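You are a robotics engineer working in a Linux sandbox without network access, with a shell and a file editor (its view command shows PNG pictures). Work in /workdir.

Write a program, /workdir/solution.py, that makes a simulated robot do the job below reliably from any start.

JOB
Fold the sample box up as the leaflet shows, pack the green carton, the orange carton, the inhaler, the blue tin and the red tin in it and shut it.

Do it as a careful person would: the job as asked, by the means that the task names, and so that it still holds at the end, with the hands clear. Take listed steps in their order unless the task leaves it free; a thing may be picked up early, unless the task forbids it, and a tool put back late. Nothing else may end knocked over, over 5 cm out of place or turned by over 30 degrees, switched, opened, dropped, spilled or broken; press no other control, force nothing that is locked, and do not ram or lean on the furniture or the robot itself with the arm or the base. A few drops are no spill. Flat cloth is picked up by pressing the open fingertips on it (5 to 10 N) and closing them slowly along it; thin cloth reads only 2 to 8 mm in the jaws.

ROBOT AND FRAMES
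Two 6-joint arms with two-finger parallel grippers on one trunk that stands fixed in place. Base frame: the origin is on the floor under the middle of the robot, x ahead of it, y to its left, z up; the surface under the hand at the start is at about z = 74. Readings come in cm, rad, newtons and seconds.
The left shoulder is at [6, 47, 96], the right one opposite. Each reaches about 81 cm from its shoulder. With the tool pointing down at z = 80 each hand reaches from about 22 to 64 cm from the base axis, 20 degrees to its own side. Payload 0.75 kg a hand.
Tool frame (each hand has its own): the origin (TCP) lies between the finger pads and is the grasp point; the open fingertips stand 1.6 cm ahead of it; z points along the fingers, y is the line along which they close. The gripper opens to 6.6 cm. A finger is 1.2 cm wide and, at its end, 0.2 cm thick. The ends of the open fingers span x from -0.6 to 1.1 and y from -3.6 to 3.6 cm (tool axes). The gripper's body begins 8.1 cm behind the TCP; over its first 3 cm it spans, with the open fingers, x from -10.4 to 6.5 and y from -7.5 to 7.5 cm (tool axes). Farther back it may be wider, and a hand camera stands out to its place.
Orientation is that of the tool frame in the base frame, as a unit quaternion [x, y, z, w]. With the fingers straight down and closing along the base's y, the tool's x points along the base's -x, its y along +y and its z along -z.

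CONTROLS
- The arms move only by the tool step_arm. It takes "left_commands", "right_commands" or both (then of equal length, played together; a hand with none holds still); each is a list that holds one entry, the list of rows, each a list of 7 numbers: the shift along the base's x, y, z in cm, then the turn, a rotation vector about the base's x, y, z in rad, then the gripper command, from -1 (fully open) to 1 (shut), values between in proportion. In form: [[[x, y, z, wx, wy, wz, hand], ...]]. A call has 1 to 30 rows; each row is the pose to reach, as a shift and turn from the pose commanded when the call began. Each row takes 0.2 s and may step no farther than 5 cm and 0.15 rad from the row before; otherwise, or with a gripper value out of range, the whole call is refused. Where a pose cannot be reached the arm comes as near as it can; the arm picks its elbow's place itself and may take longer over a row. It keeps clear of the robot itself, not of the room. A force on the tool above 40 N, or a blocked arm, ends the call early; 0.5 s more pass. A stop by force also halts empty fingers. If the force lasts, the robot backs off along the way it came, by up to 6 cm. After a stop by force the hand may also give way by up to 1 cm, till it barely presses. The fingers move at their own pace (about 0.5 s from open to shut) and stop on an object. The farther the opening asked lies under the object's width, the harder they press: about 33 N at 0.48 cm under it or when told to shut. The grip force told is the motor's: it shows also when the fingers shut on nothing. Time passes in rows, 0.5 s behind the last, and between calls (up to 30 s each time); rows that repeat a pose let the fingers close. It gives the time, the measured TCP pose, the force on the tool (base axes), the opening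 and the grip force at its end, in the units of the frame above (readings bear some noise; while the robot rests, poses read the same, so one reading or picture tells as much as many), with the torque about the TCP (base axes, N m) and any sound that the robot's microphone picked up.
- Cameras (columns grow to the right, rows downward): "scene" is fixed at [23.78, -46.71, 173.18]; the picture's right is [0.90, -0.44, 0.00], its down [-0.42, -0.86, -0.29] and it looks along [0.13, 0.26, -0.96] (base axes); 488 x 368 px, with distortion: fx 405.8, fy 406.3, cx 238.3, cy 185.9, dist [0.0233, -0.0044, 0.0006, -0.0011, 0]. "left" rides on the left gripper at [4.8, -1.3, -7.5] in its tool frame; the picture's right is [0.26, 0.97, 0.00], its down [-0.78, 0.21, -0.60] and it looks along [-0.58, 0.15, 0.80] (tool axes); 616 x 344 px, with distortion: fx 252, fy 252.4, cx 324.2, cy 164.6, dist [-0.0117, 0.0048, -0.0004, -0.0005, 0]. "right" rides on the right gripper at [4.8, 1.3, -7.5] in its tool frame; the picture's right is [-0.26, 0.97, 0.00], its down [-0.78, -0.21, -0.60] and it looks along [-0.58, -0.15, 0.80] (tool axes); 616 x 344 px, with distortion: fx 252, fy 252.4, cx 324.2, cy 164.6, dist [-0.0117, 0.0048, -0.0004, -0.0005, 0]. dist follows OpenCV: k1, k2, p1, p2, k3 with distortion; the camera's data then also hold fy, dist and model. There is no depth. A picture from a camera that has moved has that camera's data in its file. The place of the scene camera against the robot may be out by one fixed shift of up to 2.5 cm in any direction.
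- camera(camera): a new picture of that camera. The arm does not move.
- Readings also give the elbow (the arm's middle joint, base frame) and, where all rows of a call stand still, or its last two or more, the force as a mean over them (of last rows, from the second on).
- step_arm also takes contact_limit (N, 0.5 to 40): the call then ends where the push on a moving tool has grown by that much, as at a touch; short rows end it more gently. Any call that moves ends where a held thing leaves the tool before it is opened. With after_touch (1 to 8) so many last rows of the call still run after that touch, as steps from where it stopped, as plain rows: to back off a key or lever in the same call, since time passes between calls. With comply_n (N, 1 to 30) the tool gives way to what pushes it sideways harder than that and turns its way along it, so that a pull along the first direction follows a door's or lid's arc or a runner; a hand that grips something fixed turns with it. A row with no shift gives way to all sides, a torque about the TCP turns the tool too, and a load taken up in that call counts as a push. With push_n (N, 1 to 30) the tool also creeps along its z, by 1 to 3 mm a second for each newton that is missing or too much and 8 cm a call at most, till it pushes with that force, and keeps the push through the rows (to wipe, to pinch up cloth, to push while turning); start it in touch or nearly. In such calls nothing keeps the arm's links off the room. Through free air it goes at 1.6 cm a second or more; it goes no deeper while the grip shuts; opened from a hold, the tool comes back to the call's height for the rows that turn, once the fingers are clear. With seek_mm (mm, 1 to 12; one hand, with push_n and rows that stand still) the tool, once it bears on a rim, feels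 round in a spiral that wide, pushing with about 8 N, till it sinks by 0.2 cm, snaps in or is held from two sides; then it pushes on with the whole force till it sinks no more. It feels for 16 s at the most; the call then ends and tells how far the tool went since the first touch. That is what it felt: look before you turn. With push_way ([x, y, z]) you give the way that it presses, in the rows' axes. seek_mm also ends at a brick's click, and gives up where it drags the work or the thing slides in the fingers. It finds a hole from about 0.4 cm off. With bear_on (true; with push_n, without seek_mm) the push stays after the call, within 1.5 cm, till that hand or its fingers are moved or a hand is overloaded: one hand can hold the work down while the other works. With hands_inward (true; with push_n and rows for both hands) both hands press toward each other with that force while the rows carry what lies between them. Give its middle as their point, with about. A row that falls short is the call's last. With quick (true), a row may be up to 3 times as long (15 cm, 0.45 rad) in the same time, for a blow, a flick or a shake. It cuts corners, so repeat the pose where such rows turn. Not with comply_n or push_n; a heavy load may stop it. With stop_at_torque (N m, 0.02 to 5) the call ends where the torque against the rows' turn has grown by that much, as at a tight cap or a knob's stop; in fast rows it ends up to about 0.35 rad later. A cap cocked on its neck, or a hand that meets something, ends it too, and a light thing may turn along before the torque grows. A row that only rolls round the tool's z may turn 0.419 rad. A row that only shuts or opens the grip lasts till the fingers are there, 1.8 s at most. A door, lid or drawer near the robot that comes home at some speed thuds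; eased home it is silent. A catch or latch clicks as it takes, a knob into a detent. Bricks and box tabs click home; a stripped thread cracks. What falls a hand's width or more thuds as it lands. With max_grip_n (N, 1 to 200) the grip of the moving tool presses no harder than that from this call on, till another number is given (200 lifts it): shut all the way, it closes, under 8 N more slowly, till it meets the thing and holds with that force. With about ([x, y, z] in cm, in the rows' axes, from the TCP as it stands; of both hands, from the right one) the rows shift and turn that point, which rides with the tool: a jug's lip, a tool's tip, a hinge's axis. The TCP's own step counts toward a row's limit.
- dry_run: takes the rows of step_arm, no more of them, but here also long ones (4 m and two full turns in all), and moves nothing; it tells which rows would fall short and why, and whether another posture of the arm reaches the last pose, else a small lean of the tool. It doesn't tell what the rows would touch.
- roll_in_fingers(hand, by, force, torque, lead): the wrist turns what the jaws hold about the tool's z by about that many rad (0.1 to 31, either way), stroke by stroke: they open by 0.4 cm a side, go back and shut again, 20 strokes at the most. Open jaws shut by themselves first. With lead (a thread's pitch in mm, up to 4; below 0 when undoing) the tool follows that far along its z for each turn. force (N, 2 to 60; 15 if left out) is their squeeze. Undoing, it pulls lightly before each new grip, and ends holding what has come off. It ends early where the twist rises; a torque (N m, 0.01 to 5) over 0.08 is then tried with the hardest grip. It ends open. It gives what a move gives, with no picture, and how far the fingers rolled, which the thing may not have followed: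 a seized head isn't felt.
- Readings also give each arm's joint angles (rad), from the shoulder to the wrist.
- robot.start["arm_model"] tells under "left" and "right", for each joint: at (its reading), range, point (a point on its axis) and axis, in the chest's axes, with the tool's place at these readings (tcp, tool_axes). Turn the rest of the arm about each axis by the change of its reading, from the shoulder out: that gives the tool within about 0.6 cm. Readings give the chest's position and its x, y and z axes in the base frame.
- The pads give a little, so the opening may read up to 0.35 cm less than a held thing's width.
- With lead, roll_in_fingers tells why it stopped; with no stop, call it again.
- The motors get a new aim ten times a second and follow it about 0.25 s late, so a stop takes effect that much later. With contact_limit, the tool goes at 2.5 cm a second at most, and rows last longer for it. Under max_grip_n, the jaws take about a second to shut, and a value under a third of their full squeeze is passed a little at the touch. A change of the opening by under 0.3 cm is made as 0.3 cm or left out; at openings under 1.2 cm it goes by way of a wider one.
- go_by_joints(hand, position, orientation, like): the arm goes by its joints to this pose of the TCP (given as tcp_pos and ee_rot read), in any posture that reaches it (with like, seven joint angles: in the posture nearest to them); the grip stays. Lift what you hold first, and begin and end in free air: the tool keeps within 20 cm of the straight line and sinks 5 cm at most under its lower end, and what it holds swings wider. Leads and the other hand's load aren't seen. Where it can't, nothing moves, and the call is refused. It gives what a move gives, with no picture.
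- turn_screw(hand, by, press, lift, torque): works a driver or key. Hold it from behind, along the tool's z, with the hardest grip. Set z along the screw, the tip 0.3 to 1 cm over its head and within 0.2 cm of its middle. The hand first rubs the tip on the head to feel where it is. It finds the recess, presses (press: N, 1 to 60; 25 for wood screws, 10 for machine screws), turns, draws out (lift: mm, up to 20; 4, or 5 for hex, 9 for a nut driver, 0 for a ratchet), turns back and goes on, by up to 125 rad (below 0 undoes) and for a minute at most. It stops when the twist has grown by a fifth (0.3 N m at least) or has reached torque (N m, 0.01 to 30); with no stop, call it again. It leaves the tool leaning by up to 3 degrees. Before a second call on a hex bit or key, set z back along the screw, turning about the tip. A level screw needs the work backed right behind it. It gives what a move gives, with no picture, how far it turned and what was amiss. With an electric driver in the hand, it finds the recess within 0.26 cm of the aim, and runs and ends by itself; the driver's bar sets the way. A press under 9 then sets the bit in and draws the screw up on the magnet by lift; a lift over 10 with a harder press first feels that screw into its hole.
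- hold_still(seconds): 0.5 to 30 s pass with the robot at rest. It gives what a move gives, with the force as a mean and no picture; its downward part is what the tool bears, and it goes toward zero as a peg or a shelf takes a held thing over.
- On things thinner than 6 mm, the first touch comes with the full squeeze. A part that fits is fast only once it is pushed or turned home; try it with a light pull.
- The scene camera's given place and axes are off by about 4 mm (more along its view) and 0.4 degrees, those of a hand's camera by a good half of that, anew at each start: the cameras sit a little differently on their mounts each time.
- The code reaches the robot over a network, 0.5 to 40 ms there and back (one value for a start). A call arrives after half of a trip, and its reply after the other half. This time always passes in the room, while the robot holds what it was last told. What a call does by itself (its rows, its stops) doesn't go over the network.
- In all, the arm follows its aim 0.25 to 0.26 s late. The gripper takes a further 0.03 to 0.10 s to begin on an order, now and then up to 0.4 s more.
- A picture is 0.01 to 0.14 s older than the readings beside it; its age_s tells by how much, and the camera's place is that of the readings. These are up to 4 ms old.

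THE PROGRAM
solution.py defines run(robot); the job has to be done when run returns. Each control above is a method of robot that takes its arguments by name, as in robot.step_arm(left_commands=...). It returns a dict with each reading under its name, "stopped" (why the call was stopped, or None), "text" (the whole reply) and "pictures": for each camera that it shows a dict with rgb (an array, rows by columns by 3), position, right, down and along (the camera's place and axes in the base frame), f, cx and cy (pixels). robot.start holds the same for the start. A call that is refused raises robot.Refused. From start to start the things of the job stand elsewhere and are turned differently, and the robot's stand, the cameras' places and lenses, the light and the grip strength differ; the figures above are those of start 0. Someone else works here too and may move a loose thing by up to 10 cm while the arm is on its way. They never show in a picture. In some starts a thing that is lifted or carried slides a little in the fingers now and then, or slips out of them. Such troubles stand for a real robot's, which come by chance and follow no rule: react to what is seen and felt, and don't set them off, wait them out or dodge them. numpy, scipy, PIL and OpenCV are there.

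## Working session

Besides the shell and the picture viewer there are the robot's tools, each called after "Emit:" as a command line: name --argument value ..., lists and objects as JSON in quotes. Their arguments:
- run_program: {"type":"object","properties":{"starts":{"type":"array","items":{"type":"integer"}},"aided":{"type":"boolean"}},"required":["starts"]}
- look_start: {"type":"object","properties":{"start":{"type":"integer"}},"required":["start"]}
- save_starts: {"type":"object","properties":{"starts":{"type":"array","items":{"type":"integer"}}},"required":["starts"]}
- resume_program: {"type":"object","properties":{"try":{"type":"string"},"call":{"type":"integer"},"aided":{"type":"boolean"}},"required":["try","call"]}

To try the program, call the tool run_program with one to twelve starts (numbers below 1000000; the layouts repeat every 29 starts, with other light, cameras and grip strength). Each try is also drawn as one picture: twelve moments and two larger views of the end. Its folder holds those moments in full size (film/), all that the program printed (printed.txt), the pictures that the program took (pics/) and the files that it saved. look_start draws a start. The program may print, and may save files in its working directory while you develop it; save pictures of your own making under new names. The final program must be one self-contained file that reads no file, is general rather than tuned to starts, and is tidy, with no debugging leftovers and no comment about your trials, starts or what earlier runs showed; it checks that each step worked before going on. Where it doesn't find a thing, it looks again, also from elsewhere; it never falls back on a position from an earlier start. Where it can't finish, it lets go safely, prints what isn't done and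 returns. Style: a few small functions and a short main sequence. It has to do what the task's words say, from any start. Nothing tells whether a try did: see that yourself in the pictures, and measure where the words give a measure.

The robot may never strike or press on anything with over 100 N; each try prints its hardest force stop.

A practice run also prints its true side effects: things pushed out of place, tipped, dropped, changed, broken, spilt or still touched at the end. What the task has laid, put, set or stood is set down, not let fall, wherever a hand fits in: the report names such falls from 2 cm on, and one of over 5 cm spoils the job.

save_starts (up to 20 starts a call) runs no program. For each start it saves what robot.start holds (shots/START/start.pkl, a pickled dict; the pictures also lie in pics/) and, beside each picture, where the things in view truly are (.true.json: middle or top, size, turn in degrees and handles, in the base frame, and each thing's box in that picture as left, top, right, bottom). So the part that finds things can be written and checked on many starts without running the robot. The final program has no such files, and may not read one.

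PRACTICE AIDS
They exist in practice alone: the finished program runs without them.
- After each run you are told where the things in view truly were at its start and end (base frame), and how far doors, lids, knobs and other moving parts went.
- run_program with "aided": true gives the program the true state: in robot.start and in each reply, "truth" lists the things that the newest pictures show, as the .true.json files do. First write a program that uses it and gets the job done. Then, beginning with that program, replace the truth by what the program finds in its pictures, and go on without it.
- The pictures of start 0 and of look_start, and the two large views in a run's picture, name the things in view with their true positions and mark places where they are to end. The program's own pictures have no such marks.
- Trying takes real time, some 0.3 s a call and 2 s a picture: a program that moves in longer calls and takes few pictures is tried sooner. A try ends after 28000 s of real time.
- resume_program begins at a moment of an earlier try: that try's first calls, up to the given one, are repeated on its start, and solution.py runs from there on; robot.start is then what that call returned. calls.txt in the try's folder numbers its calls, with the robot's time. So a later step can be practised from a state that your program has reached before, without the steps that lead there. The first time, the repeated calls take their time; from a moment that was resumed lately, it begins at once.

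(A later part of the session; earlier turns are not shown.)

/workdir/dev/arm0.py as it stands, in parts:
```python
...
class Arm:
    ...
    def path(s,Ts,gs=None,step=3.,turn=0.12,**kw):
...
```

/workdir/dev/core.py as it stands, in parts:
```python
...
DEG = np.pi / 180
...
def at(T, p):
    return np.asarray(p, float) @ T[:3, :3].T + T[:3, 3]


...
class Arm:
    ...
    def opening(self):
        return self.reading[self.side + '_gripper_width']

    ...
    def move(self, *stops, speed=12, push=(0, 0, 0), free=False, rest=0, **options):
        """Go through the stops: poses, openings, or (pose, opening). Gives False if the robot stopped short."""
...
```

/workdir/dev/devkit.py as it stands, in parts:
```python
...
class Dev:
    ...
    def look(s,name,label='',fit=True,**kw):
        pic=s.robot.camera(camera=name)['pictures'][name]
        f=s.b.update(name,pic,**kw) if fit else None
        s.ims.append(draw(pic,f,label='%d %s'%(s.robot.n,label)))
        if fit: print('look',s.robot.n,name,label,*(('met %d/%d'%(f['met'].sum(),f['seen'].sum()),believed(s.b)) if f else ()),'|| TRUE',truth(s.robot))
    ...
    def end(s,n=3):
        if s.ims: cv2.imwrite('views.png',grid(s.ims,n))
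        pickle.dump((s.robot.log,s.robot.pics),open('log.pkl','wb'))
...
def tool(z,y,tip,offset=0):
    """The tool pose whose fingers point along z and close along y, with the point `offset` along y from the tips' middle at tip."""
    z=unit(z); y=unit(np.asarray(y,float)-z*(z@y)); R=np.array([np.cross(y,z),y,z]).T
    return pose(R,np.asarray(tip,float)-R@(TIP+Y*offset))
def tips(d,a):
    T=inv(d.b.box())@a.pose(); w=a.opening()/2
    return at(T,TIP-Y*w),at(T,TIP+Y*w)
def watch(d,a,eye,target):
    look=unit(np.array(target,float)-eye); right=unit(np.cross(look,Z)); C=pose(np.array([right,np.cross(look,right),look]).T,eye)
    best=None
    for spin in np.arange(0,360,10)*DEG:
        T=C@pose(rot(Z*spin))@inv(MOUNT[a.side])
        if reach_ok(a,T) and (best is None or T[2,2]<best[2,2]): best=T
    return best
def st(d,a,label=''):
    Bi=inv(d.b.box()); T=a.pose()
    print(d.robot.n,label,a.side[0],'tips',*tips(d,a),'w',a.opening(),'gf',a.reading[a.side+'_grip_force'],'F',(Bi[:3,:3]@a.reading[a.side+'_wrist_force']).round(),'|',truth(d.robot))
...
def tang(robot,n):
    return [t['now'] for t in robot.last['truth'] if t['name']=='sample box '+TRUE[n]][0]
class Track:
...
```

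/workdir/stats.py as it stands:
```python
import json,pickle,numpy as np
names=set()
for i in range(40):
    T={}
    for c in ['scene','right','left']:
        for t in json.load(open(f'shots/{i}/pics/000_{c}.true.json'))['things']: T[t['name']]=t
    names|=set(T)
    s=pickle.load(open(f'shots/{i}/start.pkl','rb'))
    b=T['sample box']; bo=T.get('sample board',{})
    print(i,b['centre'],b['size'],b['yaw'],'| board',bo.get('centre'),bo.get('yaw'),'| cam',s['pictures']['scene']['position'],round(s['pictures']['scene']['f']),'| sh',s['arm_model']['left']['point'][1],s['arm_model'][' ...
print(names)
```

View /workdir/start0/pics/000_scene.png

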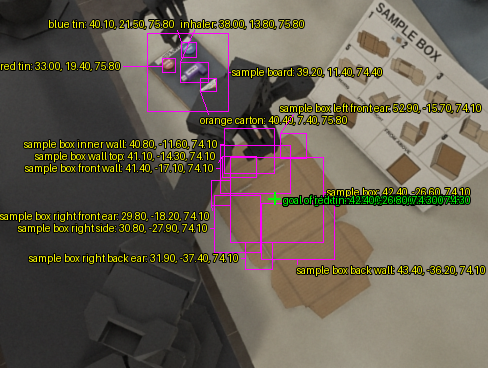

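```bash
cd /workdir; python3 -c "
import json
for t in json.load(open('shots/5/pics/000_scene.true.json'))['things']: print(t)" | cut -c1-600; python3 stats.py | head -40
```

```text
{'name': 'sample box', 'centre': [37.1, -15.0, 74.1], 'size': [18.3, 14.3, 0.3], 'yaw': -174.0, 'tilt': 0, 'foot_top_z': [74.0, 74.3], 'box': [220, 186, 291, 257]}
{'name': 'green carton', 'centre': [53.1, 24.6, 75.8], 'size': [6.2, 3.6, 1.8], 'yaw': -61.0, 'tilt': 0, 'foot_top_z': [74.9, 76.7], 'box': [142, 107, 165, 122]}
{'name': 'sample box inside', 'top': [37.1, -15.2, 74.3], 'size': [15.6, 10.6], 'yaw': -174.0}
{'name': 'orange carton', 'centre': [47.3, 21.4, 75.8], 'size': [5.6, 3.2, 1.8], 'yaw': -61.0, 'tilt': 0, 'foot_top_z': [74.9, 76.7], 'box': [144, 128, 164, 142]}
{'name': 'inhaler', 'centre': [41.5, 17.7, 75.8], 'size': [7.1, 4.0, 1.9], 'yaw': -61.0, 'tilt': 0, 'foot_top_z': [74.9, 76.8], 'box': [143, 151, 169, 165]}
{'name': 'blue tin', 'centre': [33.6, 18.1, 75.8], 'size': [3.8, 3.8, 1.8], 'yaw': -61.0, 'tilt': 0, 'foot_top_z': [74.9, 76.7], 'box': [134, 174, 149, 188]}
{'name': 'red tin', 'centre': [37.1, 11.6, 75.8], 'size': [3.4, 3.4, 1.8], 'yaw': -61.0, 'tilt': 0, 'foot_top_z': [74.9, 76.7], 'box': [162, 173, 175, 186]}
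{'name': 'sample box front wall', 'centre': [36.0, -5.5, 74.1], 'moves': 'turns', 'axis': [0.99, 0.11, 0.0], 'pivot': [36.3, -7.9, 74.1], 'now': -0.0, 'shut_open': [90.0, 0.0], 'box': [203, 205, 232, 243]}
{'name': 'sample box wall top', 'centre': [35.7, -2.7, 74.1], 'moves': 'turns', 'axis': [0.99, 0.11, 0.0], 'pivot': [35.8, -3.1, 74.1], 'now': -0.0, 'shut_open': [90.0, 0.0], 'box': [201, 202, 215, 237]}
{'name': 'sample box inner wall', 'centre': [35.4, 0.0, 74.1], 'handles': [[35.2, 1.6, 74.1]], 'moves': 'turns', 'axis': [0.99, 0.11, 0.0], 'pivot': [35.7, -2.4, 74.1], 'now': 0.0, 'shut_open': [90.0, 0.0], 'box': [185, 185, 214, 236]}
{'name': 'sample box right front ear', 'centre': [24.5, -6.6, 74.1], 'handles': [[24.7, -4.3, 74.1]], 'moves': 'turns', 'axis': [0.99, 0.11, 0.0], 'pivot': [24.7, -9.6, 74.1], 'now': -0.0, 'shut_open': [90.0, 0.0], 'box': [196, 238, 221, 261]}
{'name': 'sample box right side', 'centre': [25.5, -16.3, 74.1], 'moves': 'turns', 'axis': [-0.11, 0.99, 0.0], 'pivot': [28.0, -16.1, 74.1], 'now': 0.0, 'shut_open': [90.0, 0.0], 'box': [216, 243, 269, 277]}
{'name': 'sample box left front ear', 'centre': [47.5, -4.1, 74.1], 'handles': [[46.3, -1.9, 74.1]], 'moves': 'turns', 'axis': [0.99, 0.11, 0.0], 'pivot': [47.9, -7.0, 74.1], 'now': -0.0, 'shut_open': [90.0, 0.0], 'box': [234, 163, 248, 179]}
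{'name': 'sample box left side', 'centre': [48.6, -13.8, 74.1], 'moves': 'turns', 'axis': [0.11, -0.99, 0.0], 'pivot': [46.2, -14.0, 74.1], 'now': 0.0, 'shut_open': [90.0, 0.0], 'box': [244, 167, 295, 197]}
{'name': 'sample box back wall', 'centre': [38.2, -24.6, 74.1], 'moves': 'turns', 'axis': [-0.99, -0.11, 0.0], 'pivot': [37.9, -22.2, 74.1], 'now': -0.0, 'shut_open': [90.0, 0.0], 'box': [279, 197, 308, 256]}
{'name': 'sample box right back ear', 'centre': [26.6, -25.8, 74.1], 'handles': [[27.3, -27.9, 74.1]], 'moves': 'turns', 'axis': [-0.99, -0.11, 0.0], 'pivot': [26.2, -23.1, 74.1], 'now': 0.0, 'shut_open': [90.0, 0.0], 'box': [265, 265, 273, 279]}
0 [42.4, -26.6, 74.1] [18.3, 14.3, 0.3] -174.0 | board [39.2, 11.4, 74.4] -164.0 | cam [ 23.78 -46.71 173.18] 406 | sh [6.0, 47.0, 0.0] [6.0, -47.0, 0.0] [0.0, 0.0, 95.98] [33.84, 10.01, 101.62] [36.48, -20.29, 104.57]
1 [32.9, -17.8, 74.1] [18.3, 14.3, 0.3] 158.0 | board [44.7, 22.5, 74.4] -150.0 | cam [-17.03   7.96 203.87] 503 | sh [6.0, 47.0, 0.0] [6.0, -47.0, 0.0] [0.01, 0.01, 96.01] [32.57, 26.19, 104.56] [34.85, -4.52, 97.66]
2 [36.0, -31.3, 74.1] [18.3, 14.3, 0.3] 177.0 | board [40.9, 5.6, 74.4] -159.0 | cam [ -2.99 -39.08 211.14] 503 | sh [6.0, 47.0, 0.0] [6.0, -47.0, 0.0] [0.01, -0.01, 95.99] [34.27, 8.16, 99.4] [30.93, -17.12, 107.12]
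3 [34.4, -15.5, 74.1] [18.3, 14.3, 0.3] -159.0 | board None None | cam [ 20.94  16.61 171.77] 471 | sh [6.0, 47.0, 0.0] [6.0, -47.0, 0.0] [0.0, 0.02, 96.0] [39.59, 25.05, 105.52] [32.98, -12.54, 99.69]
4 [32.2, -12.4, 74.1] [18.3, 14.3, 0.3] 150.0 | board [38.8, 23.4, 74.4] -41.0 | cam [ 20.27 -74.62 141.52] 391 | sh [6.0, 47.0, 0.0] [6.0, -47.0, 0.0] [-0.01, -0.01, 95.99] [33.49, 25.06, 105.51] [28.81, -2.2, 107.51]
5 [37.1, -15.0, 74.1] [18.3, 14.3, 0.3] -174.0 | board None None | cam [  3.78 -26.82 207.14] 503 | sh [6.0, 47.0, 0.0] [6.0, -47.0, 0.0] [-0.01, 0.01, 96.0] [42.35, 30.72, 105.42] [34.45, -7.49, 99.08]
6 [27.6, -22.7, 74.1] [18.3, 14.3, 0.3] 174.0 | board [48.2, 10.6, 74.4] -41.0 | cam [ 13.94 -41.94 173.79] 430 | sh [6.0, 47.0, 0.0] [6.0, -47.0, 0.0] [-0.01, 0.02, 95.98] [33.7, 10.43, 97.59] [31.64, -15.71, 102.57]
7 [27.1, -23.6, 74.1] [18.3, 14.3, 0.3] 156.0 | board [43.3, 13.7, 74.4] -123.0 | cam [ -6.62  -3.67 206.31] 503 | sh [6.0, 47.0, 0.0] [6.0, -47.0, 0.0] [-0.01, -0.01, 96.0] [27.06, 10.19, 106.65] [32.14, -14.62, 103.6]
8 [32.9, -15.7, 74.1] [18.3, 14.3, 0.3] 162.0 | board [44.3, 15.3, 74.4] -151.0 | cam [-13.76  -1.24 204.85] 503 | sh [6.0, 47.0, 0.0] [6.0, -47.0, 0.0] [0.01, 0.01, 96.0] [43.84, 30.88, 96.85] [34.44, -7.41, 97.79]
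9 [29.8, -22.2, 74.1] [18.3, 14.3, 0.3] 166.0 | board [41.5, 14.8, 74.4] -169.0 | cam [  7.22 -12.2  175.19] 436 | sh [6.0, 47.0, 0.0] [6.0, -47.0, 0.0] [-0.02, 0.0, 96.0] [42.65, 21.82, 98.33] [37.78, -17.61, 98.85]
10 [36.2, -8.1, 74.1] [18.3, 14.3, 0.3] -165.0 | board [46.0, 22.1, 74.4] -129.0 | cam [ 22.24  25.82 172.84] 327 | sh [6.0, 47.0, 0.0] [6.0, -47.0, 0.0] [-0.0, -0.0, 95.99] [39.36, 37.66, 102.01] [28.69, -2.2, 101.04]
11 [34.5, -22.2, 74.1] [18.3, 14.3, 0.3] 173.0 | board [38.6, 16.0, 74.4] 10.0 | cam [ -0.94 -19.92 207.88] 503 | sh [6.0, 47.0, 0.0] [6.0, -47.0, 0.0] [-0.0, 0.02, 96.0] [38.62, 15.63, 98.02] [39.58, -12.62, 97.04]
12 [33.2, -6.6, 74.1] [18.3, 14.3, 0.3] 165.0 | board None None | cam [ -34.96 -102.66  195.4 ] 503 | sh [6.0, 47.0, 0.0] [6.0, -47.0, 0.0] [0.0, -0.01, 96.01] [29.97, 32.56, 106.26] [34.93, -4.36, 98.15]
13 [32.0, -14.3, 74.1] [18.3, 14.3, 0.3] -158.0 | board [41.0, 24.1, 74.4] 128.0 | cam [  7.68  -7.83 179.23] 469 | sh [6.0, 47.0, 0.0] [6.0, -47.0, 0.0] [0.01, -0.0, 96.0] [45.86, 32.53, 101.96] [28.71, -2.89, 106.21]
14 [27.2, -24.1, 74.1] [18.3, 14.3, 0.3] 171.0 | board [44.8, 15.8, 74.4] -65.0 | cam [-36.43  38.79 182.15] 503 | sh [6.0, 47.0, 0.0] [6.0, -47.0, 0.0] [-0.02, 0.01, 96.0] [32.14, 14.58, 102.98] [34.27, -7.85, 99.88]
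15 [29.1, -16.8, 74.1] [18.3, 14.3, 0.3] -149.0 | board None None | cam [  0.82 -21.12 169.78] 410 | sh [6.0, 47.0, 0.0] [6.0, -47.0, 0.0] [0.01, 0.01, 96.0] [35.97, 21.1, 102.52] [39.6, -12.81, 96.53]
16 [34.5, -11.6, 74.1] [18.3, 14.3, 0.3] 169.0 | board [36.6, 18.4, 74.4] -86.0 | cam [  5.46   6.   168.44] 371 | sh [6.0, 47.0, 0.0] [6.0, -47.0, 0.0] [0.01, -0.0, 96.0] [35.75, 27.86, 98.71] [34.93, -4.17, 97.75]
17 [29.6, -17.9, 74.1] [18.3, 14.3, 0.3] 172.0 | board [48.0, 21.4, 74.4] 22.0 | cam [-14.73   9.91 203.91] 503 | sh [6.0, 47.0, 0.0] [6.0, -47.0, 0.0] [0.0, -0.01, 96.0] [35.95, 21.23, 104.13] [33.61, -10.62, 100.92]
18 [38.0, -9.3, 74.1] [18.3, 14.3, 0.3] 150.0 | board [36.7, 27.9, 74.4] -134.0 | cam [ 15.39  -7.87 176.94] 389 | sh [6.0, 47.0, 0.0] [6.0, -47.0, 0.0] [-0.01, 0.01, 96.0] [40.21, 38.34, 100.22] [35.18, -2.6, 102.57]
19 [38.9, -23.6, 74.1] [18.3, 14.3, 0.3] -160.0 | board [48.8, 10.7, 74.4] -3.0 | cam [ 29.32  13.98 172.91] 438 | sh [6.0, 47.0, 0.0] [6.0, -47.0, 0.0] [0.0, 0.0, 95.99] [32.8, 13.08, 104.25] [31.74, -15.51, 103.57]
20 [29.4, -17.5, 74.1] [18.3, 14.3, 0.3] 153.0 | board [45.4, 10.5, 74.4] 87.0 | cam [ 16.96 -32.35 173.37] 369 | sh [6.0, 47.0, 0.0] [6.0, -47.0, 0.0] [0.01, 0.02, 96.0] [38.69, 15.54, 98.32] [33.02, -12.38, 99.75]
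21 [36.7, -21.5, 74.1] [18.3, 14.3, 0.3] 178.0 | board None None | cam [ 17.81 -32.57 173.43] 348 | sh [6.0, 47.0, 0.0] [6.0, -47.0, 0.0] [-0.01, 0.0, 95.97] [35.92, 21.36, 105.07] [32.88, -12.61, 99.97]
22 [43.7, -17.2, 74.1] [18.3, 14.3, 0.3] 178.0 | board [43.5, 23.7, 74.4] -46.0 | cam [-34.71 -73.13 162.19] 503 | sh [6.0, 47.0, 0.0] [6.0, -47.0, 0.0] [0.01, -0.02, 96.0] [35.08, 22.55, 97.99] [34.16, -8.64, 97.62]
23 [45.9, -25.8, 74.1] [18.3, 14.3, 0.3] 169.0 | board None None | cam [ 26.79 -15.09 176.1 ] 503 | sh [6.0, 47.0, 0.0] [6.0, -47.0, 0.0] [-0.0, -0.0, 95.99] [28.01, 7.02, 106.9] [37.17, -18.79, 98.71]
24 [39.3, -24.9, 74.1] [18.3, 14.3, 0.3] 171.0 | board None None | cam [ -2.44  -2.36 227.57] 441 | sh [6.0, 47.0, 0.0] [6.0, -47.0, 0.0] [0.0, 0.01, 96.0] [32.49, 71.88, 106.02] [32.07, -14.76, 104.92]
25 [38.7, -10.5, 74.1] [18.3, 14.3, 0.3] -158.0 | board [54.4, 16.5, 74.4] -91.0 | cam [ 21.8   19.05 169.59] 380 | sh [6.0, 47.0, 0.0] [6.0, -47.0, 0.0] [-0.02, 0.02, 96.02] [46.76, 31.52, 99.44] [33.73, -10.24, 103.35]
26 [43.6, -22.3, 74.1] [18.3, 14.3, 0.3] -169.0 | board [47.3, 10.8, 74.4] -7.0 | cam [ 25.67 -19.56 175.15] 473 | sh [6.0, 47.0, 0.0] [6.0, -47.0, 0.0] [0.0, 0.01, 95.99] [38.06, 17.19, 98.79] [36.67, -19.88, 103.79]
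27 [35.2, -19.9, 74.1] [18.3, 14.3, 0.3] 170.0 | board None None | cam [ 15.24 -26.17 170.7 ] 394 | sh [6.0, 47.0, 0.0] [6.0, -47.0, 0.0] [-0.0, 0.0, 95.99] [31.07, 16.87, 106.56] [33.23, -11.75, 103.17]
28 [29.8, -12.0, 74.1] [18.3, 14.3, 0.3] -155.0 | board [43.3, 25.8, 74.4] 138.0 | cam [-14.39 -23.87 206.21] 503 | sh [6.0, 47.0, 0.0] [6.0, -47.0, 0.0] [0.0, 0.0, 95.98] [35.12, 33.0, 101.99] [28.69, -1.34, 94.49]
29 [42.4, -26.6, 74.1] [18.3, 14.3, 0.3] -174.0 | board None None | cam [ 21.15 -19.13 178.01] 431 | sh [6.0, 47.0, 0.0] [6.0, -47.0, 0.0] [-0.0, -0.01, 95.99] [27.65, 8.4, 107.19] [36.77, -19.65, 99.19]
30 [32.9, -17.9, 74.1] [18.3, 14.3, 0.3] 158.0 | board [44.7, 22.5, 74.4] -150.0 | cam [ -5.11 -17.03 208.65] 503 | sh [6.0, 47.0, 0.0] [6.0, -47.0, 0.0] [0.01, -0.01, 96.0] [31.89, 27.02, 107.52] [34.98, -4.09, 102.7]
31 [36.0, -31.3, 74.1] [18.3, 14.3, 0.3] 177.0 | board [40.9, 5.6, 74.4] -159.0 | cam [ 11.6  -38.53 178.7 ] 406 | sh [6.0, 47.0, 0.0] [6.0, -47.0, 0.0] [0.01, 0.01, 96.01] [33.94, 9.64, 102.26] [46.4, -37.67, 102.24]
32 [34.4, -15.5, 74.1] [18.3, 14.3, 0.3] -159.0 | board [50.0, 18.0, 74.4] 87.0 | cam [ 26.69   5.87 175.42] 440 | sh [6.0, 47.0, 0.0] [6.0, -47.0, 0.0] [-0.01, 0.02, 96.01] [37.6, 18.06, 98.99] [34.21, -8.46, 99.82]
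33 [32.2, -12.4, 74.1] [18.3, 14.3, 0.3] 150.0 | board None None | cam [7.0000e-02 1.0550e+01 1.7351e+02] 447 | sh [6.0, 47.0, 0.0] [6.0, -47.0, 0.0] [0.01, 0.0, 96.0] [45.57, 38.59, 100.42] [34.48, -7.21, 97.2]
34 [37.1, -15.0, 74.1] [18.3, 14.3, 0.3] -174.0 | board [43.6, 19.4, 74.4] -61.0 | cam [  1.15 -24.47 205.84] 503 | sh [6.0, 47.0, 0.0] [6.0, -47.0, 0.0] [-0.02, 0.0, 96.0] [35.94, 26.71, 102.26] [28.39, -4.93, 105.8]
35 [27.6, -22.7, 74.1] [18.3, 14.3, 0.3] 174.0 | board None None | cam [-18.37 -18.07 204.31] 503 | sh [6.0, 47.0, 0.0] [6.0, -47.0, 0.0] [0.01, -0.01, 96.0] [32.35, 14.16, 104.31] [38.81, -21.68, 98.59]
36 [27.1, -23.6, 74.1] [18.3, 14.3, 0.3] 156.0 | board [43.3, 13.7, 74.4] -123.0 | cam [  5.53   2.17 172.2 ] 384 | sh [6.0, 47.0, 0.0] [6.0, -47.0, 0.0] [-0.02, -0.01, 96.01] [38.16, 16.81, 98.44] [32.66, -13.38, 99.14]
37 [32.9, -15.7, 74.1] [18.3, 14.3, 0.3] 162.0 | board [44.3, 15.3, 74.4] -151.0 | cam [ 11.78 -37.58 170.05] 410 | sh [6.0, 47.0, 0.0] [6.0, -47.0, 0.0] [-0.02, 0.01, 96.0] [31.32, 16.4, 106.34] [33.03, -12.38, 104.61]
38 [29.8, -22.2, 74.1] [18.3, 14.3, 0.3] 166.0 | board [41.5, 14.8, 74.4] -169.0 | cam [ 15.68 -36.65 173.73] 372 | sh [6.0, 47.0, 0.0] [6.0, -47.0, 0.0] [0.02, -0.01, 96.01] [32.65, 13.45, 105.01] [33.89, -9.69, 100.95]
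39 [36.2, -8.1, 74.1] [18.3, 14.3, 0.3] -165.0 | board None None | cam [ 13.1   22.59 207.68] 475 | sh [6.0, 47.0, 0.0] [6.0, -47.0, 0.0] [-0.01, 0.0, 96.02] [42.02, 31.72, 101.78] [34.63, -6.0, 97.97]
```

```bash
cd /workdir; ls runs/023_start5 runs/023_start5/pics; cat runs/023_start5/printed.txt | tail -40
```

```text
runs/023_start5:
calls.txt
film
film.png
log.pkl
pics
printed.txt
solution.py
views.png

runs/023_start5/pics:
040_scene.json
040_scene.png
045_left.json
045_left.png
054_left.json
054_left.png
066_left.json
066_left.png
078_left.json
078_left.png
090_left.json
090_left.png
102_left.json
102_left.png
41 shut r tips [14.15  0.04  0.1 ] [9.57 0.01 0.3 ] w 4.58 gf 15.1 F [ 8.  2. 14.] | box [36.4, -15.3, 74.1] 6 tilt 0 | front=0.4 FS=1.8 FBE=0.4
42 20 r tips [13.82  0.13  1.94] [9.51 0.1  0.37] w 4.58 gf 15.0 F [10.  6. 13.] | box [36.3, -15.3, 74.1] 5 tilt 0 | front=0.4 FS=24.0 FBE=0.4
43 38 r tips [13.12  0.06  3.25] [9.57 0.07 0.5 ] w 4.49 gf 12.8 F [ 5.  4. 16.] | box [36.3, -15.3, 74.1] 5 tilt 0 | front=0.4 FS=41.6 FBE=0.4
45 back r tips [14.1   0.1   1.21] [10.23  0.07  0.52] w 3.93 gf 15.1 F [-4. -2. 15.] | box [36.1, -15.3, 74.2] 5 tilt 0 | front=0.5 FS=13.6 FBE=0.4
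46 open r tips [17.36  0.1   0.95] [10.76  0.09  0.96] w 6.6 gf 0.1 F [-11.  -6.   3.] | box [34.9, -15.7, 74.2] 6 tilt 0 | front=0.4 FS=12.1 FBE=0.4
51 shut r tips [13.98 -0.15 -0.02] [ 8.41 -0.15  0.23] w 5.58 gf 8.1 F [9. 6. 9.] | box [34.7, -15.7, 74.1] 5 tilt 0 | front=0.4 FS=13.2 FBE=0.4
52 20 r tips [13.56 -0.13  2.04] [ 9.   -0.13  0.38] w 4.85 gf 4.3 F [8. 5. 8.] | box [34.5, -15.8, 74.1] 5 tilt 0 | front=0.4 FS=38.6 FBE=0.4
53 38 r tips [12.95 -0.08  3.13] [ 9.48 -0.03  0.44] w 4.39 gf 8.0 F [6. 4. 9.] | box [33.9, -15.9, 74.1] 4 tilt 0 | front=0.3 FS=54.3 FBE=0.4
55 back r tips [13.85 -0.09  1.11] [ 9.54 -0.12  0.31] w 4.39 gf 8.4 F [-4. -4. 10.] | box [33.8, -15.9, 74.1] 4 tilt 0 | front=0.3 FS=27.1 FBE=0.4
56 open r tips [15.84  0.08  0.84] [9.25 0.04 0.87] w 6.59 gf 0.1 F [-7. -4.  2.] | box [33.5, -16.0, 74.1] 5 tilt 0 | FS=23.9 FBE=0.4
61 shut r tips [13.59 -0.06  0.06] [ 8.62 -0.02  0.3 ] w 4.98 gf 8.3 F [ 8.  6. 11.] | box [33.2, -16.2, 74.1] 4 tilt 0 | FS=24.1 FBE=0.4
62 20 r tips [13.19  0.    1.79] [ 9.2  -0.02  0.35] w 4.24 gf 4.8 F [8. 6. 9.] | box [32.9, -16.3, 74.1] 4 tilt 0 | FS=48.5 FBE=0.4
63 38 r tips [12.56  0.    2.96] [ 9.44 -0.02  0.53] w 3.96 gf 8.3 F [ 4.  2. 13.] | box [32.6, -16.3, 74.1] 4 tilt 0 | FS=66.3 FBE=0.4
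65 back r tips [13.39  0.02  1.13] [ 9.58 -0.03  0.48] w 3.86 gf 7.9 F [ 2. -1. 10.] | box [32.5, -16.4, 74.1] 4 tilt 0 | FS=39.7 FBE=0.4
66 open r tips [15.68  0.03  0.93] [ 9.08 -0.01  0.97] w 6.6 gf 0.1 F [-9. -5.  2.] | box [32.3, -16.4, 74.1] 4 tilt 0 | FS=31.9 FBE=0.4
71 shut r tips [11.62 -0.05  0.09] [ 8.57 -0.06  0.29] w 3.06 gf 6.7 F [-6. -3. 16.] | box [32.2, -16.4, 74.1] 4 tilt 0 | FS=55.1 FBE=0.4
72 20 r tips [10.14 -0.05  0.83] [ 8.64 -0.05  0.31] w 1.59 gf 2.8 F [-0.  2. 10.] | box [32.2, -16.4, 74.1] 4 tilt 0 | FS=95.1 FBE=0.4
73 38 r tips [9.29 0.01 0.52] [9.13 0.01 0.4 ] w 0.2 gf 27.2 F [ 2. -1. 17.] | box [32.0, -16.5, 74.1] 4 tilt 0 | FS=124.7 FBE=0.4
75 back r tips [9.46 0.04 0.53] [9.24 0.04 0.49] w 0.23 gf 11.2 F [-2. -3.  8.] | box [31.8, -16.7, 74.1] 4 tilt 0 | FS=99.8 FBE=0.4
76 open r tips [16.13 -0.06  0.95] [9.53 0.03 0.97] w 6.6 gf 0.1 F [-9. -5.  3.] | box [30.9, -16.8, 74.2] 4 tilt 0 | FS=62.9 FBE=0.4
81 shut r tips [9.52 0.09 0.18] [8.27 0.08 0.25] w 1.25 gf 8.6 F [-3. -0. 15.] | box [30.9, -16.8, 74.1] 5 tilt 0 | FS=81.8 FBE=0.4
82 20 r tips [ 9.41 -0.    0.46] [ 9.19 -0.    0.38] w 0.23 gf 10.7 F [8. 6. 9.] | box [30.3, -17.0, 74.1] 5 tilt 0 | FS=108.1 FBE=0.4
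83 38 r tips [9.41 0.05 0.56] [9.2  0.06 0.39] w 0.27 gf 11.3 F [ 4.  3. 18.] | box [30.2, -17.0, 74.1] 5 tilt 0 | FS=121.6 FBE=0.4
85 back r tips [9.47 0.03 0.43] [9.24 0.03 0.39] w 0.23 gf 10.6 F [-3. -2. 10.] | box [30.1, -17.0, 74.1] 4 tilt 0 | FS=99.3 FBE=0.4
86 open r tips [16.07  0.18  0.86] [9.52 0.17 0.89] w 6.55 gf 0.0 F [-8. -6.  3.] | box [29.3, -17.1, 74.2] 5 tilt 0 | FS=65.0 FBE=0.4
```

```bash
cd /workdir; cat > solution.py <<'EOF'
import sys; sys.path.insert(0,'/workdir/dev')
from devkit import *
def run(robot):
    d=Dev(robot,'019_start5/cal.pkl'); R,L=d.R,d.L; tr=Track(d); B=tr()
    L.move(watch(d,L,at(B,(9,31,9)),at(B,(9,0,2))),free=True)
    def S(phi,w,z=0.3,u=8.0):
        y=np.array([np.cos(phi*DEG),0,np.sin(phi*DEG)])
        return B@tool((y[2],0,-y[0]),-y,(u,0,z),w/2)
    R.move(S(-4,6.6,8),free=True); R.move(S(-4,6.6,1.5),free=True); d.look('left',fit=False)
    for k in range(7):
        B=tr(); th=tang(d.robot,'far side'); P=-(28 if k==0 else 22)*Z
        R.move(S(-4,6.6,1.5),free=True); R.move(S(-4,6.6,0.3),speed=4); R.move(S(-4,6.6,0.3),push=P)
        w=1.15+4.87*np.cos(th*DEG)
        R.move((S(-3,w),w),push=P); 
        R.move(0,max_grip_n=15,rest=2,push=P); tr(); st(d,R,'shut'); 
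        u=tips(d,R)[1][0]; B=tr()
        for phi in (20,38 if k<5 else 48):
            R.move(S(phi,R.opening()-0.1,u=u),speed=8,push=P); tr(); st(d,R,str(phi))
        if k==4:
            d.robot.hold_still(seconds=30); st(d,R,'held')
        w=R.opening()
        if w>2:
            R.move((S(38,6.6,0.3,u=u),6.6),push=P*0.5,max_grip_n=200); R.move(S(20,6.6,1.5,u=u-1.5))
        else:
            R.move(S(5,w,u=u),speed=8,push=P*0.5); tr(); st(d,R,'back')
            R.move((S(0,4,1.5,u=u-2),4),max_grip_n=200); R.move((S(0,6.6,1.5,u=u-3.3),6.6))
        tr(); st(d,R,'open'); d.robot.hold_still(seconds=10); st(d,R,'10s')
        d.look('left',fit=False)
    d.end()
EOF
```

```text
(no output)
```

Emit:
resume_program --try "019_start5" --call 32 --aided true

```text
start 5: the program ran to its end; ended at 259 s after 87 calls; force stops 1, the hardest at 40 N; side effects: none; picture: runs/024_start5/film.png
truly, at the start (base frame, cm): sample box middle [37.1, -15.0, 74.1], turned -174.0 degrees; green carton middle [53.1, 24.6, 75.8], turned -61.0 degrees; sample box inside top [37.1, -15.2, 74.3], turned -174.0 degrees; orange carton middle [47.3, 21.4, 75.8], turned -61.0 degrees; inhaler middle [41.5, 17.7, 75.8], turned -61.0 degrees; blue tin middle [33.6, 18.1, 75.8], turned -61.0 degrees; red tin middle [37.1, 11.6, 75.8], turned -61.0 degrees; sample box front wall middle [36.0, -5.5, 74.1], turned to -0.0 degrees (shut 90.0, open 0.0); sample box wall top middle [35.7, -2.7, 74.1], turned to -0.0 degrees (shut 90.0, open 0.0); sample box inner wall middle [35.4, 0.0, 74.1], turned to 0.0 degrees (shut 90.0, open 0.0); sample box right front ear middle [24.5, -6.6, 74.1], turned to -0.0 degrees (shut 90.0, open 0.0); sample box right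 side middle [25.5, -16.3, 74.1], turned to 0.0 degrees (shut 90.0, open 0.0); sample box left front ear middle [47.5, -4.1, 74.1], turned to -0.0 degrees (shut 90.0, open 0.0); sample box left side middle [48.6, -13.8, 74.1], turned to 0.0 degrees (shut 90.0, open 0.0); sample box back wall middle [38.2, -24.6, 74.1], turned to -0.0 degrees (shut 90.0, open 0.0); sample box right back ear middle [26.6, -25.8, 74.1], turned to 0.0 degrees (shut 90.0, open 0.0)
truly, at the end (base frame, cm): sample box middle [30.2, -18.2, 74.1], turned -174.0 degrees; green carton middle [53.1, 24.6, 75.8], turned -61.0 degrees; sample box inside top [30.2, -18.4, 74.3], turned -174.0 degrees; orange carton middle [47.3, 21.4, 75.8], turned -61.0 degrees; inhaler middle [41.5, 17.7, 75.8], turned -61.0 degrees; blue tin middle [33.6, 18.1, 75.8], turned -61.0 degrees; red tin middle [37.1, 11.6, 75.8], turned -61.0 degrees; sample box left side middle [39.9, -17.1, 76.5], turned to 74.6 degrees (shut 90.0, open 0.0); sample box left front ear middle [38.8, -7.4, 76.5], turned to 0.0 degrees (shut 90.0, open 0.0); sample box left back ear middle [40.9, -26.6, 76.5], turned to 0.1 degrees (shut 90.0, open 0.0); sample board middle [43.6, 19.4, 74.4], turned -61.0 degrees; sample box front wall middle [29.1, -8.6, 74.2], turned to 0.1 degrees (shut 90.0, open 0.0); sample box back wall middle [31.2, -27.8, 74.2], turned to 0.0 degrees (shut 90.0, open 0.0); sample box wall top middle [28.8, -5.9, 74.2], turned to -0.0 degrees (shut 90.0, open 0.0); sample box inner wall middle [28.5, -3.1, 74.2], turned to -0.0 degrees (shut 90.0, open 0.0); sample box left lid wing middle [42.7, -36.0, 74.2], turned to 0.3 degrees (shut 90.0, open 0.0)
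truly, parts that move: sample box front wall turns from 90 (shut) to 0 (open) degrees: -0 at the start, -0 to 0.6 on the way, 0.1 at the end; sample box wall top turns from 90 (shut) to 0 (open) degrees: -0 at the start, -0.1 to -0 on the way, -0 at the end; sample box inner wall turns from 90 (shut) to 0 (open) degrees: 0 at the start, 0 to 0 on the way, -0 at the end; sample box right front ear turns from 90 (shut) to 0 (open) degrees: -0 at the start, -0 to -0 on the way, -0 at the end; sample box right side turns from 90 (shut) to 0 (open) degrees: 0 at the start, 0 to 0.4 on the way, 0.4 at the end; sample box left front ear turns from 90 (shut) to 0 (open) degrees: -0 at the start, -0 to -0 on the way, 0 at the end; sample box left side turns from 90 (shut) to 0 (open) degrees: 0 at the start, 0 to 131 on the way, 74.6 at the end; sample box back wall turns from 90 (shut) to 0 (open) degrees: -0 at the start, -0 to 0.4 on the way, 0 at the end
 r tips [9.53 0.16 0.27] [9.31 0.16 0.29] w 0.22 gf 16.5 F [ 0. -0. 16.] | box [33.0, -16.9, 74.1] 5 tilt 0 | FS=86.5 FW=0.3
88 20 r tips [9.46 0.14 0.44] [9.25 0.15 0.37] w 0.22 gf 16.6 F [7. 5. 6.] | box [33.1, -16.9, 74.1] 5 tilt 0 | FS=105.7 FW=0.3
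89 38 r tips [9.45 0.22 0.54] [9.27 0.22 0.4 ] w 0.23 gf 15.9 F [ 3.  3. 17.] | box [33.0, -16.9, 74.1] 5 tilt 0 | FS=121.2 FW=0.3
90 held r tips [9.45 0.22 0.54] [9.27 0.22 0.4 ] w 0.23 gf 15.9 F [ 3.  3. 17.] | box [33.0, -16.9, 74.1] 5 tilt 0 | FS=121.9 FW=0.3
91 back r tips [9.45 0.2  0.43] [9.23 0.19 0.41] w 0.22 gf 15.3 F [-6. -5.  9.] | box [33.0, -16.9, 74.1] 5 tilt 0 | FS=94.7 FW=0.3
93 open r tips [13.25  0.4   1.44] [6.67 0.44 1.42] w 6.58 gf 0.1 F [5. 4. 1.] | box [32.4, -17.1, 74.2] 6 tilt 0 | FS=72.1 FW=0.3
94 10s r tips [13.25  0.4   1.44] [6.67 0.44 1.42] w 6.58 gf 0.1 F [5. 4. 1.] | box [32.4, -17.1, 74.2] 6 tilt 0 | FS=72.1 FW=0.3
100 shut r tips [9.46 0.05 0.27] [9.25 0.05 0.28] w 0.21 gf 16.9 F [-0. -0. 11.] | box [32.3, -17.2, 74.1] 5 tilt 0 | FS=86.5 FW=0.3
101 20 r tips [9.48 0.11 0.46] [9.28 0.11 0.38] w 0.22 gf 16.6 F [6. 6. 9.] | box [32.3, -17.2, 74.1] 5 tilt 0 | FS=105.5 FW=0.3
102 48 r tips [9.37 0.27 0.62] [9.22 0.27 0.45] w 0.23 gf 15.6 F [ 3.  3. 19.] | box [32.3, -17.2, 74.1] 5 tilt 0 | FS=130.6 NS=0.4
103 back r tips [9.49 0.33 0.5 ] [9.27 0.33 0.48] w 0.22 gf 15.5 F [-4. -3.  7.] | box [32.3, -17.3, 74.1] 5 tilt 0 | FS=95.1 FW=0.3
105 open r tips [13.36  0.21  1.52] [6.79 0.3  1.54] w 6.57 gf 0.1 F [-1. -1. -0.] | box [31.3, -17.6, 74.1] 6 tilt 0 | FS=73.8 FW=0.3
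106 10s r tips [13.36  0.21  1.52] [6.79 0.3  1.54] w 6.57 gf 0.1 F [-1. -1. -0.] | box [31.3, -17.6, 74.1] 6 tilt 0 | FS=73.8 FW=0.3
112 shut r tips [9.5  0.26 0.27] [9.28 0.26 0.28] w 0.22 gf 16.6 F [ 0. -1. 14.] | box [31.0, -17.8, 74.1] 6 tilt 0 | FS=86.5 FW=0.3
113 20 r tips [9.5  0.36 0.41] [9.29 0.36 0.34] w 0.22 gf 17.0 F [7. 7. 9.] | box [30.9, -17.8, 74.1] 5 tilt 0 | FS=105.8 FW=0.3
114 48 r tips [9.32 0.45 0.53] [9.17 0.45 0.36] w 0.23 gf 16.0 F [ 3.  5. 17.] | box [30.9, -17.8, 74.1] 5 tilt 0 | FS=131.0 NS=0.4
115 back r tips [9.47 0.48 0.45] [9.25 0.48 0.43] w 0.22 gf 15.9 F [-4. -2.  8.] | box [30.9, -17.9, 74.1] 6 tilt 0 | FS=95.1 FW=0.3
117 open r tips [13.31  0.39  1.45] [6.71 0.39 1.46] w 6.6 gf 0.2 F [-1. -0. -1.] | box [30.2, -18.2, 74.1] 6 tilt 0 | FS=74.6 FW=0.3
118 10s r tips [13.31  0.39  1.45] [6.71 0.39 1.46] w 6.6 gf 0.2 F [-1. -0. -1.] | box [30.2, -18.2, 74.1] 6 tilt 0 | FS=74.6 FW=0.3
```

```bash
cd /workdir; cut -c1-170 runs/024_start5/printed.txt | head -40
```

```text
41 shut r tips [14.2  -0.03  0.1 ] [ 9.91 -0.05  0.29] w 4.29 gf 14.7 F [10.  5. 14.] | box [36.3, -15.3, 74.1] 6 tilt 0 | FS=1.7
42 20 r tips [13.89  0.13  2.  ] [9.86 0.1  0.53] w 4.29 gf 14.3 F [ 7.  6. 15.] | box [36.3, -15.3, 74.1] 5 tilt 0 | FS=23.5
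43 38 r tips [13.15  0.12  3.3 ] [9.77 0.13 0.67] w 4.29 gf 15.0 F [-0.  1. 20.] | box [36.3, -15.3, 74.1] 5 tilt 0 | FS=40.4
45 open r tips [15.01 -0.04  3.57] [ 8.83 -0.05  1.3 ] w 6.58 gf 0.0 F [-7. -5.  3.] | box [35.9, -15.5, 74.1] 6 tilt 0 | front=0.3 FS=12.3
46 10s r tips [15.01 -0.04  3.57] [ 8.83 -0.05  1.3 ] w 6.58 gf 0.0 F [-7. -5.  3.] | box [35.9, -15.5, 74.1] 6 tilt 0 | front=0.3 FS=12.3
52 shut r tips [13.84 -0.08  0.03] [ 9.38 -0.1   0.24] w 4.47 gf 13.3 F [10.  5. 10.] | box [35.4, -15.7, 74.1] 5 tilt 0 | FS=14.7
53 20 r tips [13.58 -0.03  1.9 ] [ 9.52 -0.01  0.44] w 4.32 gf 12.7 F [ 9.  5. 10.] | box [35.4, -15.7, 74.1] 5 tilt 0 | FS=37.7
54 38 r tips [12.86  0.01  3.23] [9.57 0.06 0.64] w 4.19 gf 13.6 F [ 6.  4. 10.] | box [35.3, -15.7, 74.1] 5 tilt 0 | FS=56.6
  ! 55 stopped in row 2 (right hand): the force on the tool passed its limit at 40 N (the readings are from after the stop); the commanded pose is now the measured one []
56 open r tips [14.56  0.37  4.18] [8.41 0.37 1.89] w 6.57 gf 0.1 F [-8. -5.  3.] | box [34.8, -15.9, 74.1] 5 tilt 0 | front=0.5 FS=25.4 FW=0.3
57 10s r tips [14.56  0.37  4.18] [8.41 0.37 1.89] w 6.57 gf 0.1 F [-8. -5.  3.] | box [34.8, -15.9, 74.1] 5 tilt 0 | front=0.5 FS=25.4 FW=0.3
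63 shut r tips [12.44  0.22  0.09] [9.33 0.2  0.27] w 3.12 gf 7.4 F [ 2.  0. 14.] | box [34.4, -16.1, 74.1] 5 tilt 0 | front=0.3 FS=43.7 FW=0.3
64 20 r tips [9.41 0.28 0.47] [9.22 0.28 0.4 ] w 0.2 gf 26.2 F [-2.  0.  6.] | box [34.8, -16.1, 74.1] 5 tilt 0 | FS=107.3 FW=0.3
65 38 r tips [9.44 0.23 0.55] [9.24 0.23 0.39] w 0.25 gf 16.1 F [ 4.  3. 14.] | box [34.5, -16.3, 74.1] 4 tilt 0 | FS=121.8 FW=0.3
66 back r tips [9.48 0.23 0.51] [9.26 0.23 0.49] w 0.22 gf 15.3 F [-6. -4.  6.] | box [34.4, -16.3, 74.1] 4 tilt 0 | FS=94.4 FW=0.3
68 open r tips [13.38  0.44  1.67] [6.81 0.46 1.64] w 6.57 gf 0.1 F [ 4.  3. -1.] | box [33.7, -16.5, 74.1] 5 tilt 0 | FS=64.2 FW=0.3
69 10s r tips [13.38  0.44  1.67] [6.81 0.46 1.64] w 6.57 gf 0.1 F [ 4.  3. -1.] | box [33.7, -16.5, 74.1] 5 tilt 0 | FS=64.2 FW=0.3
75 shut r tips [9.48 0.09 0.29] [9.27 0.09 0.3 ] w 0.21 gf 15.9 F [-8. -6.  9.] | box [33.6, -16.6, 74.1] 4 tilt 0 | FS=86.1 FW=0.3
76 20 r tips [9.51 0.06 0.38] [9.3  0.06 0.3 ] w 0.23 gf 17.1 F [7. 6. 8.] | box [33.6, -16.6, 74.1] 4 tilt 0 | FS=104.8 FW=0.3
77 38 r tips [9.52 0.18 0.57] [9.34 0.18 0.43] w 0.23 gf 16.4 F [ 2. -1. 19.] | box [33.6, -16.6, 74.1] 4 tilt 0 | FS=121.1 FW=0.3
78 back r tips [9.48 0.22 0.46] [9.26 0.22 0.44] w 0.22 gf 15.6 F [-4. -3.  6.] | box [33.5, -16.7, 74.1] 5 tilt 0 | FS=94.5 FW=0.3
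80 open r tips [13.11  0.14  1.55] [6.51 0.22 1.56] w 6.6 gf 0.1 F [-3. -3. -1.] | box [33.0, -16.8, 74.1] 5 tilt 0 | FS=65.8 FW=0.3
81 10s r tips [13.11  0.14  1.55] [6.51 0.22 1.56] w 6.6 gf 0.1 F [-3. -3. -1.] | box [33.0, -16.8, 74.1] 5 tilt 0 | FS=65.8 FW=0.3
87 shut r tips [9.53 0.16 0.27] [9.31 0.16 0.29] w 0.22 gf 16.5 F [ 0. -0. 16.] | box [33.0, -16.9, 74.1] 5 tilt 0 | FS=86.5 FW=0.3
88 20 r tips [9.46 0.14 0.44] [9.25 0.15 0.37] w 0.22 gf 16.6 F [7. 5. 6.] | box [33.1, -16.9, 74.1] 5 tilt 0 | FS=105.7 FW=0.3
89 38 r tips [9.45 0.22 0.54] [9.27 0.22 0.4 ] w 0.23 gf 15.9 F [ 3.  3. 17.] | box [33.0, -16.9, 74.1] 5 tilt 0 | FS=121.2 FW=0.3
90 held r tips [9.45 0.22 0.54] [9.27 0.22 0.4 ] w 0.23 gf 15.9 F [ 3.  3. 17.] | box [33.0, -16.9, 74.1] 5 tilt 0 | FS=121.9 FW=0.3
91 back r tips [9.45 0.2  0.43] [9.23 0.19 0.41] w 0.22 gf 15.3 F [-6. -5.  9.] | box [33.0, -16.9, 74.1] 5 tilt 0 | FS=94.7 FW=0.3
93 open r tips [13.25  0.4   1.44] [6.67 0.44 1.42] w 6.58 gf 0.1 F [5. 4. 1.] | box [32.4, -17.1, 74.2] 6 tilt 0 | FS=72.1 FW=0.3
94 10s r tips [13.25  0.4   1.44] [6.67 0.44 1.42] w 6.58 gf 0.1 F [5. 4. 1.] | box [32.4, -17.1, 74.2] 6 tilt 0 | FS=72.1 FW=0.3
100 shut r tips [9.46 0.05 0.27] [9.25 0.05 0.28] w 0.21 gf 16.9 F [-0. -0. 11.] | box [32.3, -17.2, 74.1] 5 tilt 0 | FS=86.5 FW=0.3
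101 20 r tips [9.48 0.11 0.46] [9.28 0.11 0.38] w 0.22 gf 16.6 F [6. 6. 9.] | box [32.3, -17.2, 74.1] 5 tilt 0 | FS=105.5 FW=0.3
102 48 r tips [9.37 0.27 0.62] [9.22 0.27 0.45] w 0.23 gf 15.6 F [ 3.  3. 19.] | box [32.3, -17.2, 74.1] 5 tilt 0 | FS=130.6 NS=0.4
103 back r tips [9.49 0.33 0.5 ] [9.27 0.33 0.48] w 0.22 gf 15.5 F [-4. -3.  7.] | box [32.3, -17.3, 74.1] 5 tilt 0 | FS=95.1 FW=0.3
105 open r tips [13.36  0.21  1.52] [6.79 0.3  1.54] w 6.57 gf 0.1 F [-1. -1. -0.] | box [31.3, -17.6, 74.1] 6 tilt 0 | FS=73.8 FW=0.3
106 10s r tips [13.36  0.21  1.52] [6.79 0.3  1.54] w 6.57 gf 0.1 F [-1. -1. -0.] | box [31.3, -17.6, 74.1] 6 tilt 0 | FS=73.8 FW=0.3
112 shut r tips [9.5  0.26 0.27] [9.28 0.26 0.28] w 0.22 gf 16.6 F [ 0. -1. 14.] | box [31.0, -17.8, 74.1] 6 tilt 0 | FS=86.5 FW=0.3
113 20 r tips [9.5  0.36 0.41] [9.29 0.36 0.34] w 0.22 gf 17.0 F [7. 7. 9.] | box [30.9, -17.8, 74.1] 5 tilt 0 | FS=105.8 FW=0.3
114 48 r tips [9.32 0.45 0.53] [9.17 0.45 0.36] w 0.23 gf 16.0 F [ 3.  5. 17.] | box [30.9, -17.8, 74.1] 5 tilt 0 | FS=131.0 NS=0.4
115 back r tips [9.47 0.48 0.45] [9.25 0.48 0.43] w 0.22 gf 15.9 F [-4. -2.  8.] | box [30.9, -17.9, 74.1] 6 tilt 0 | FS=95.1 FW=0.3
```

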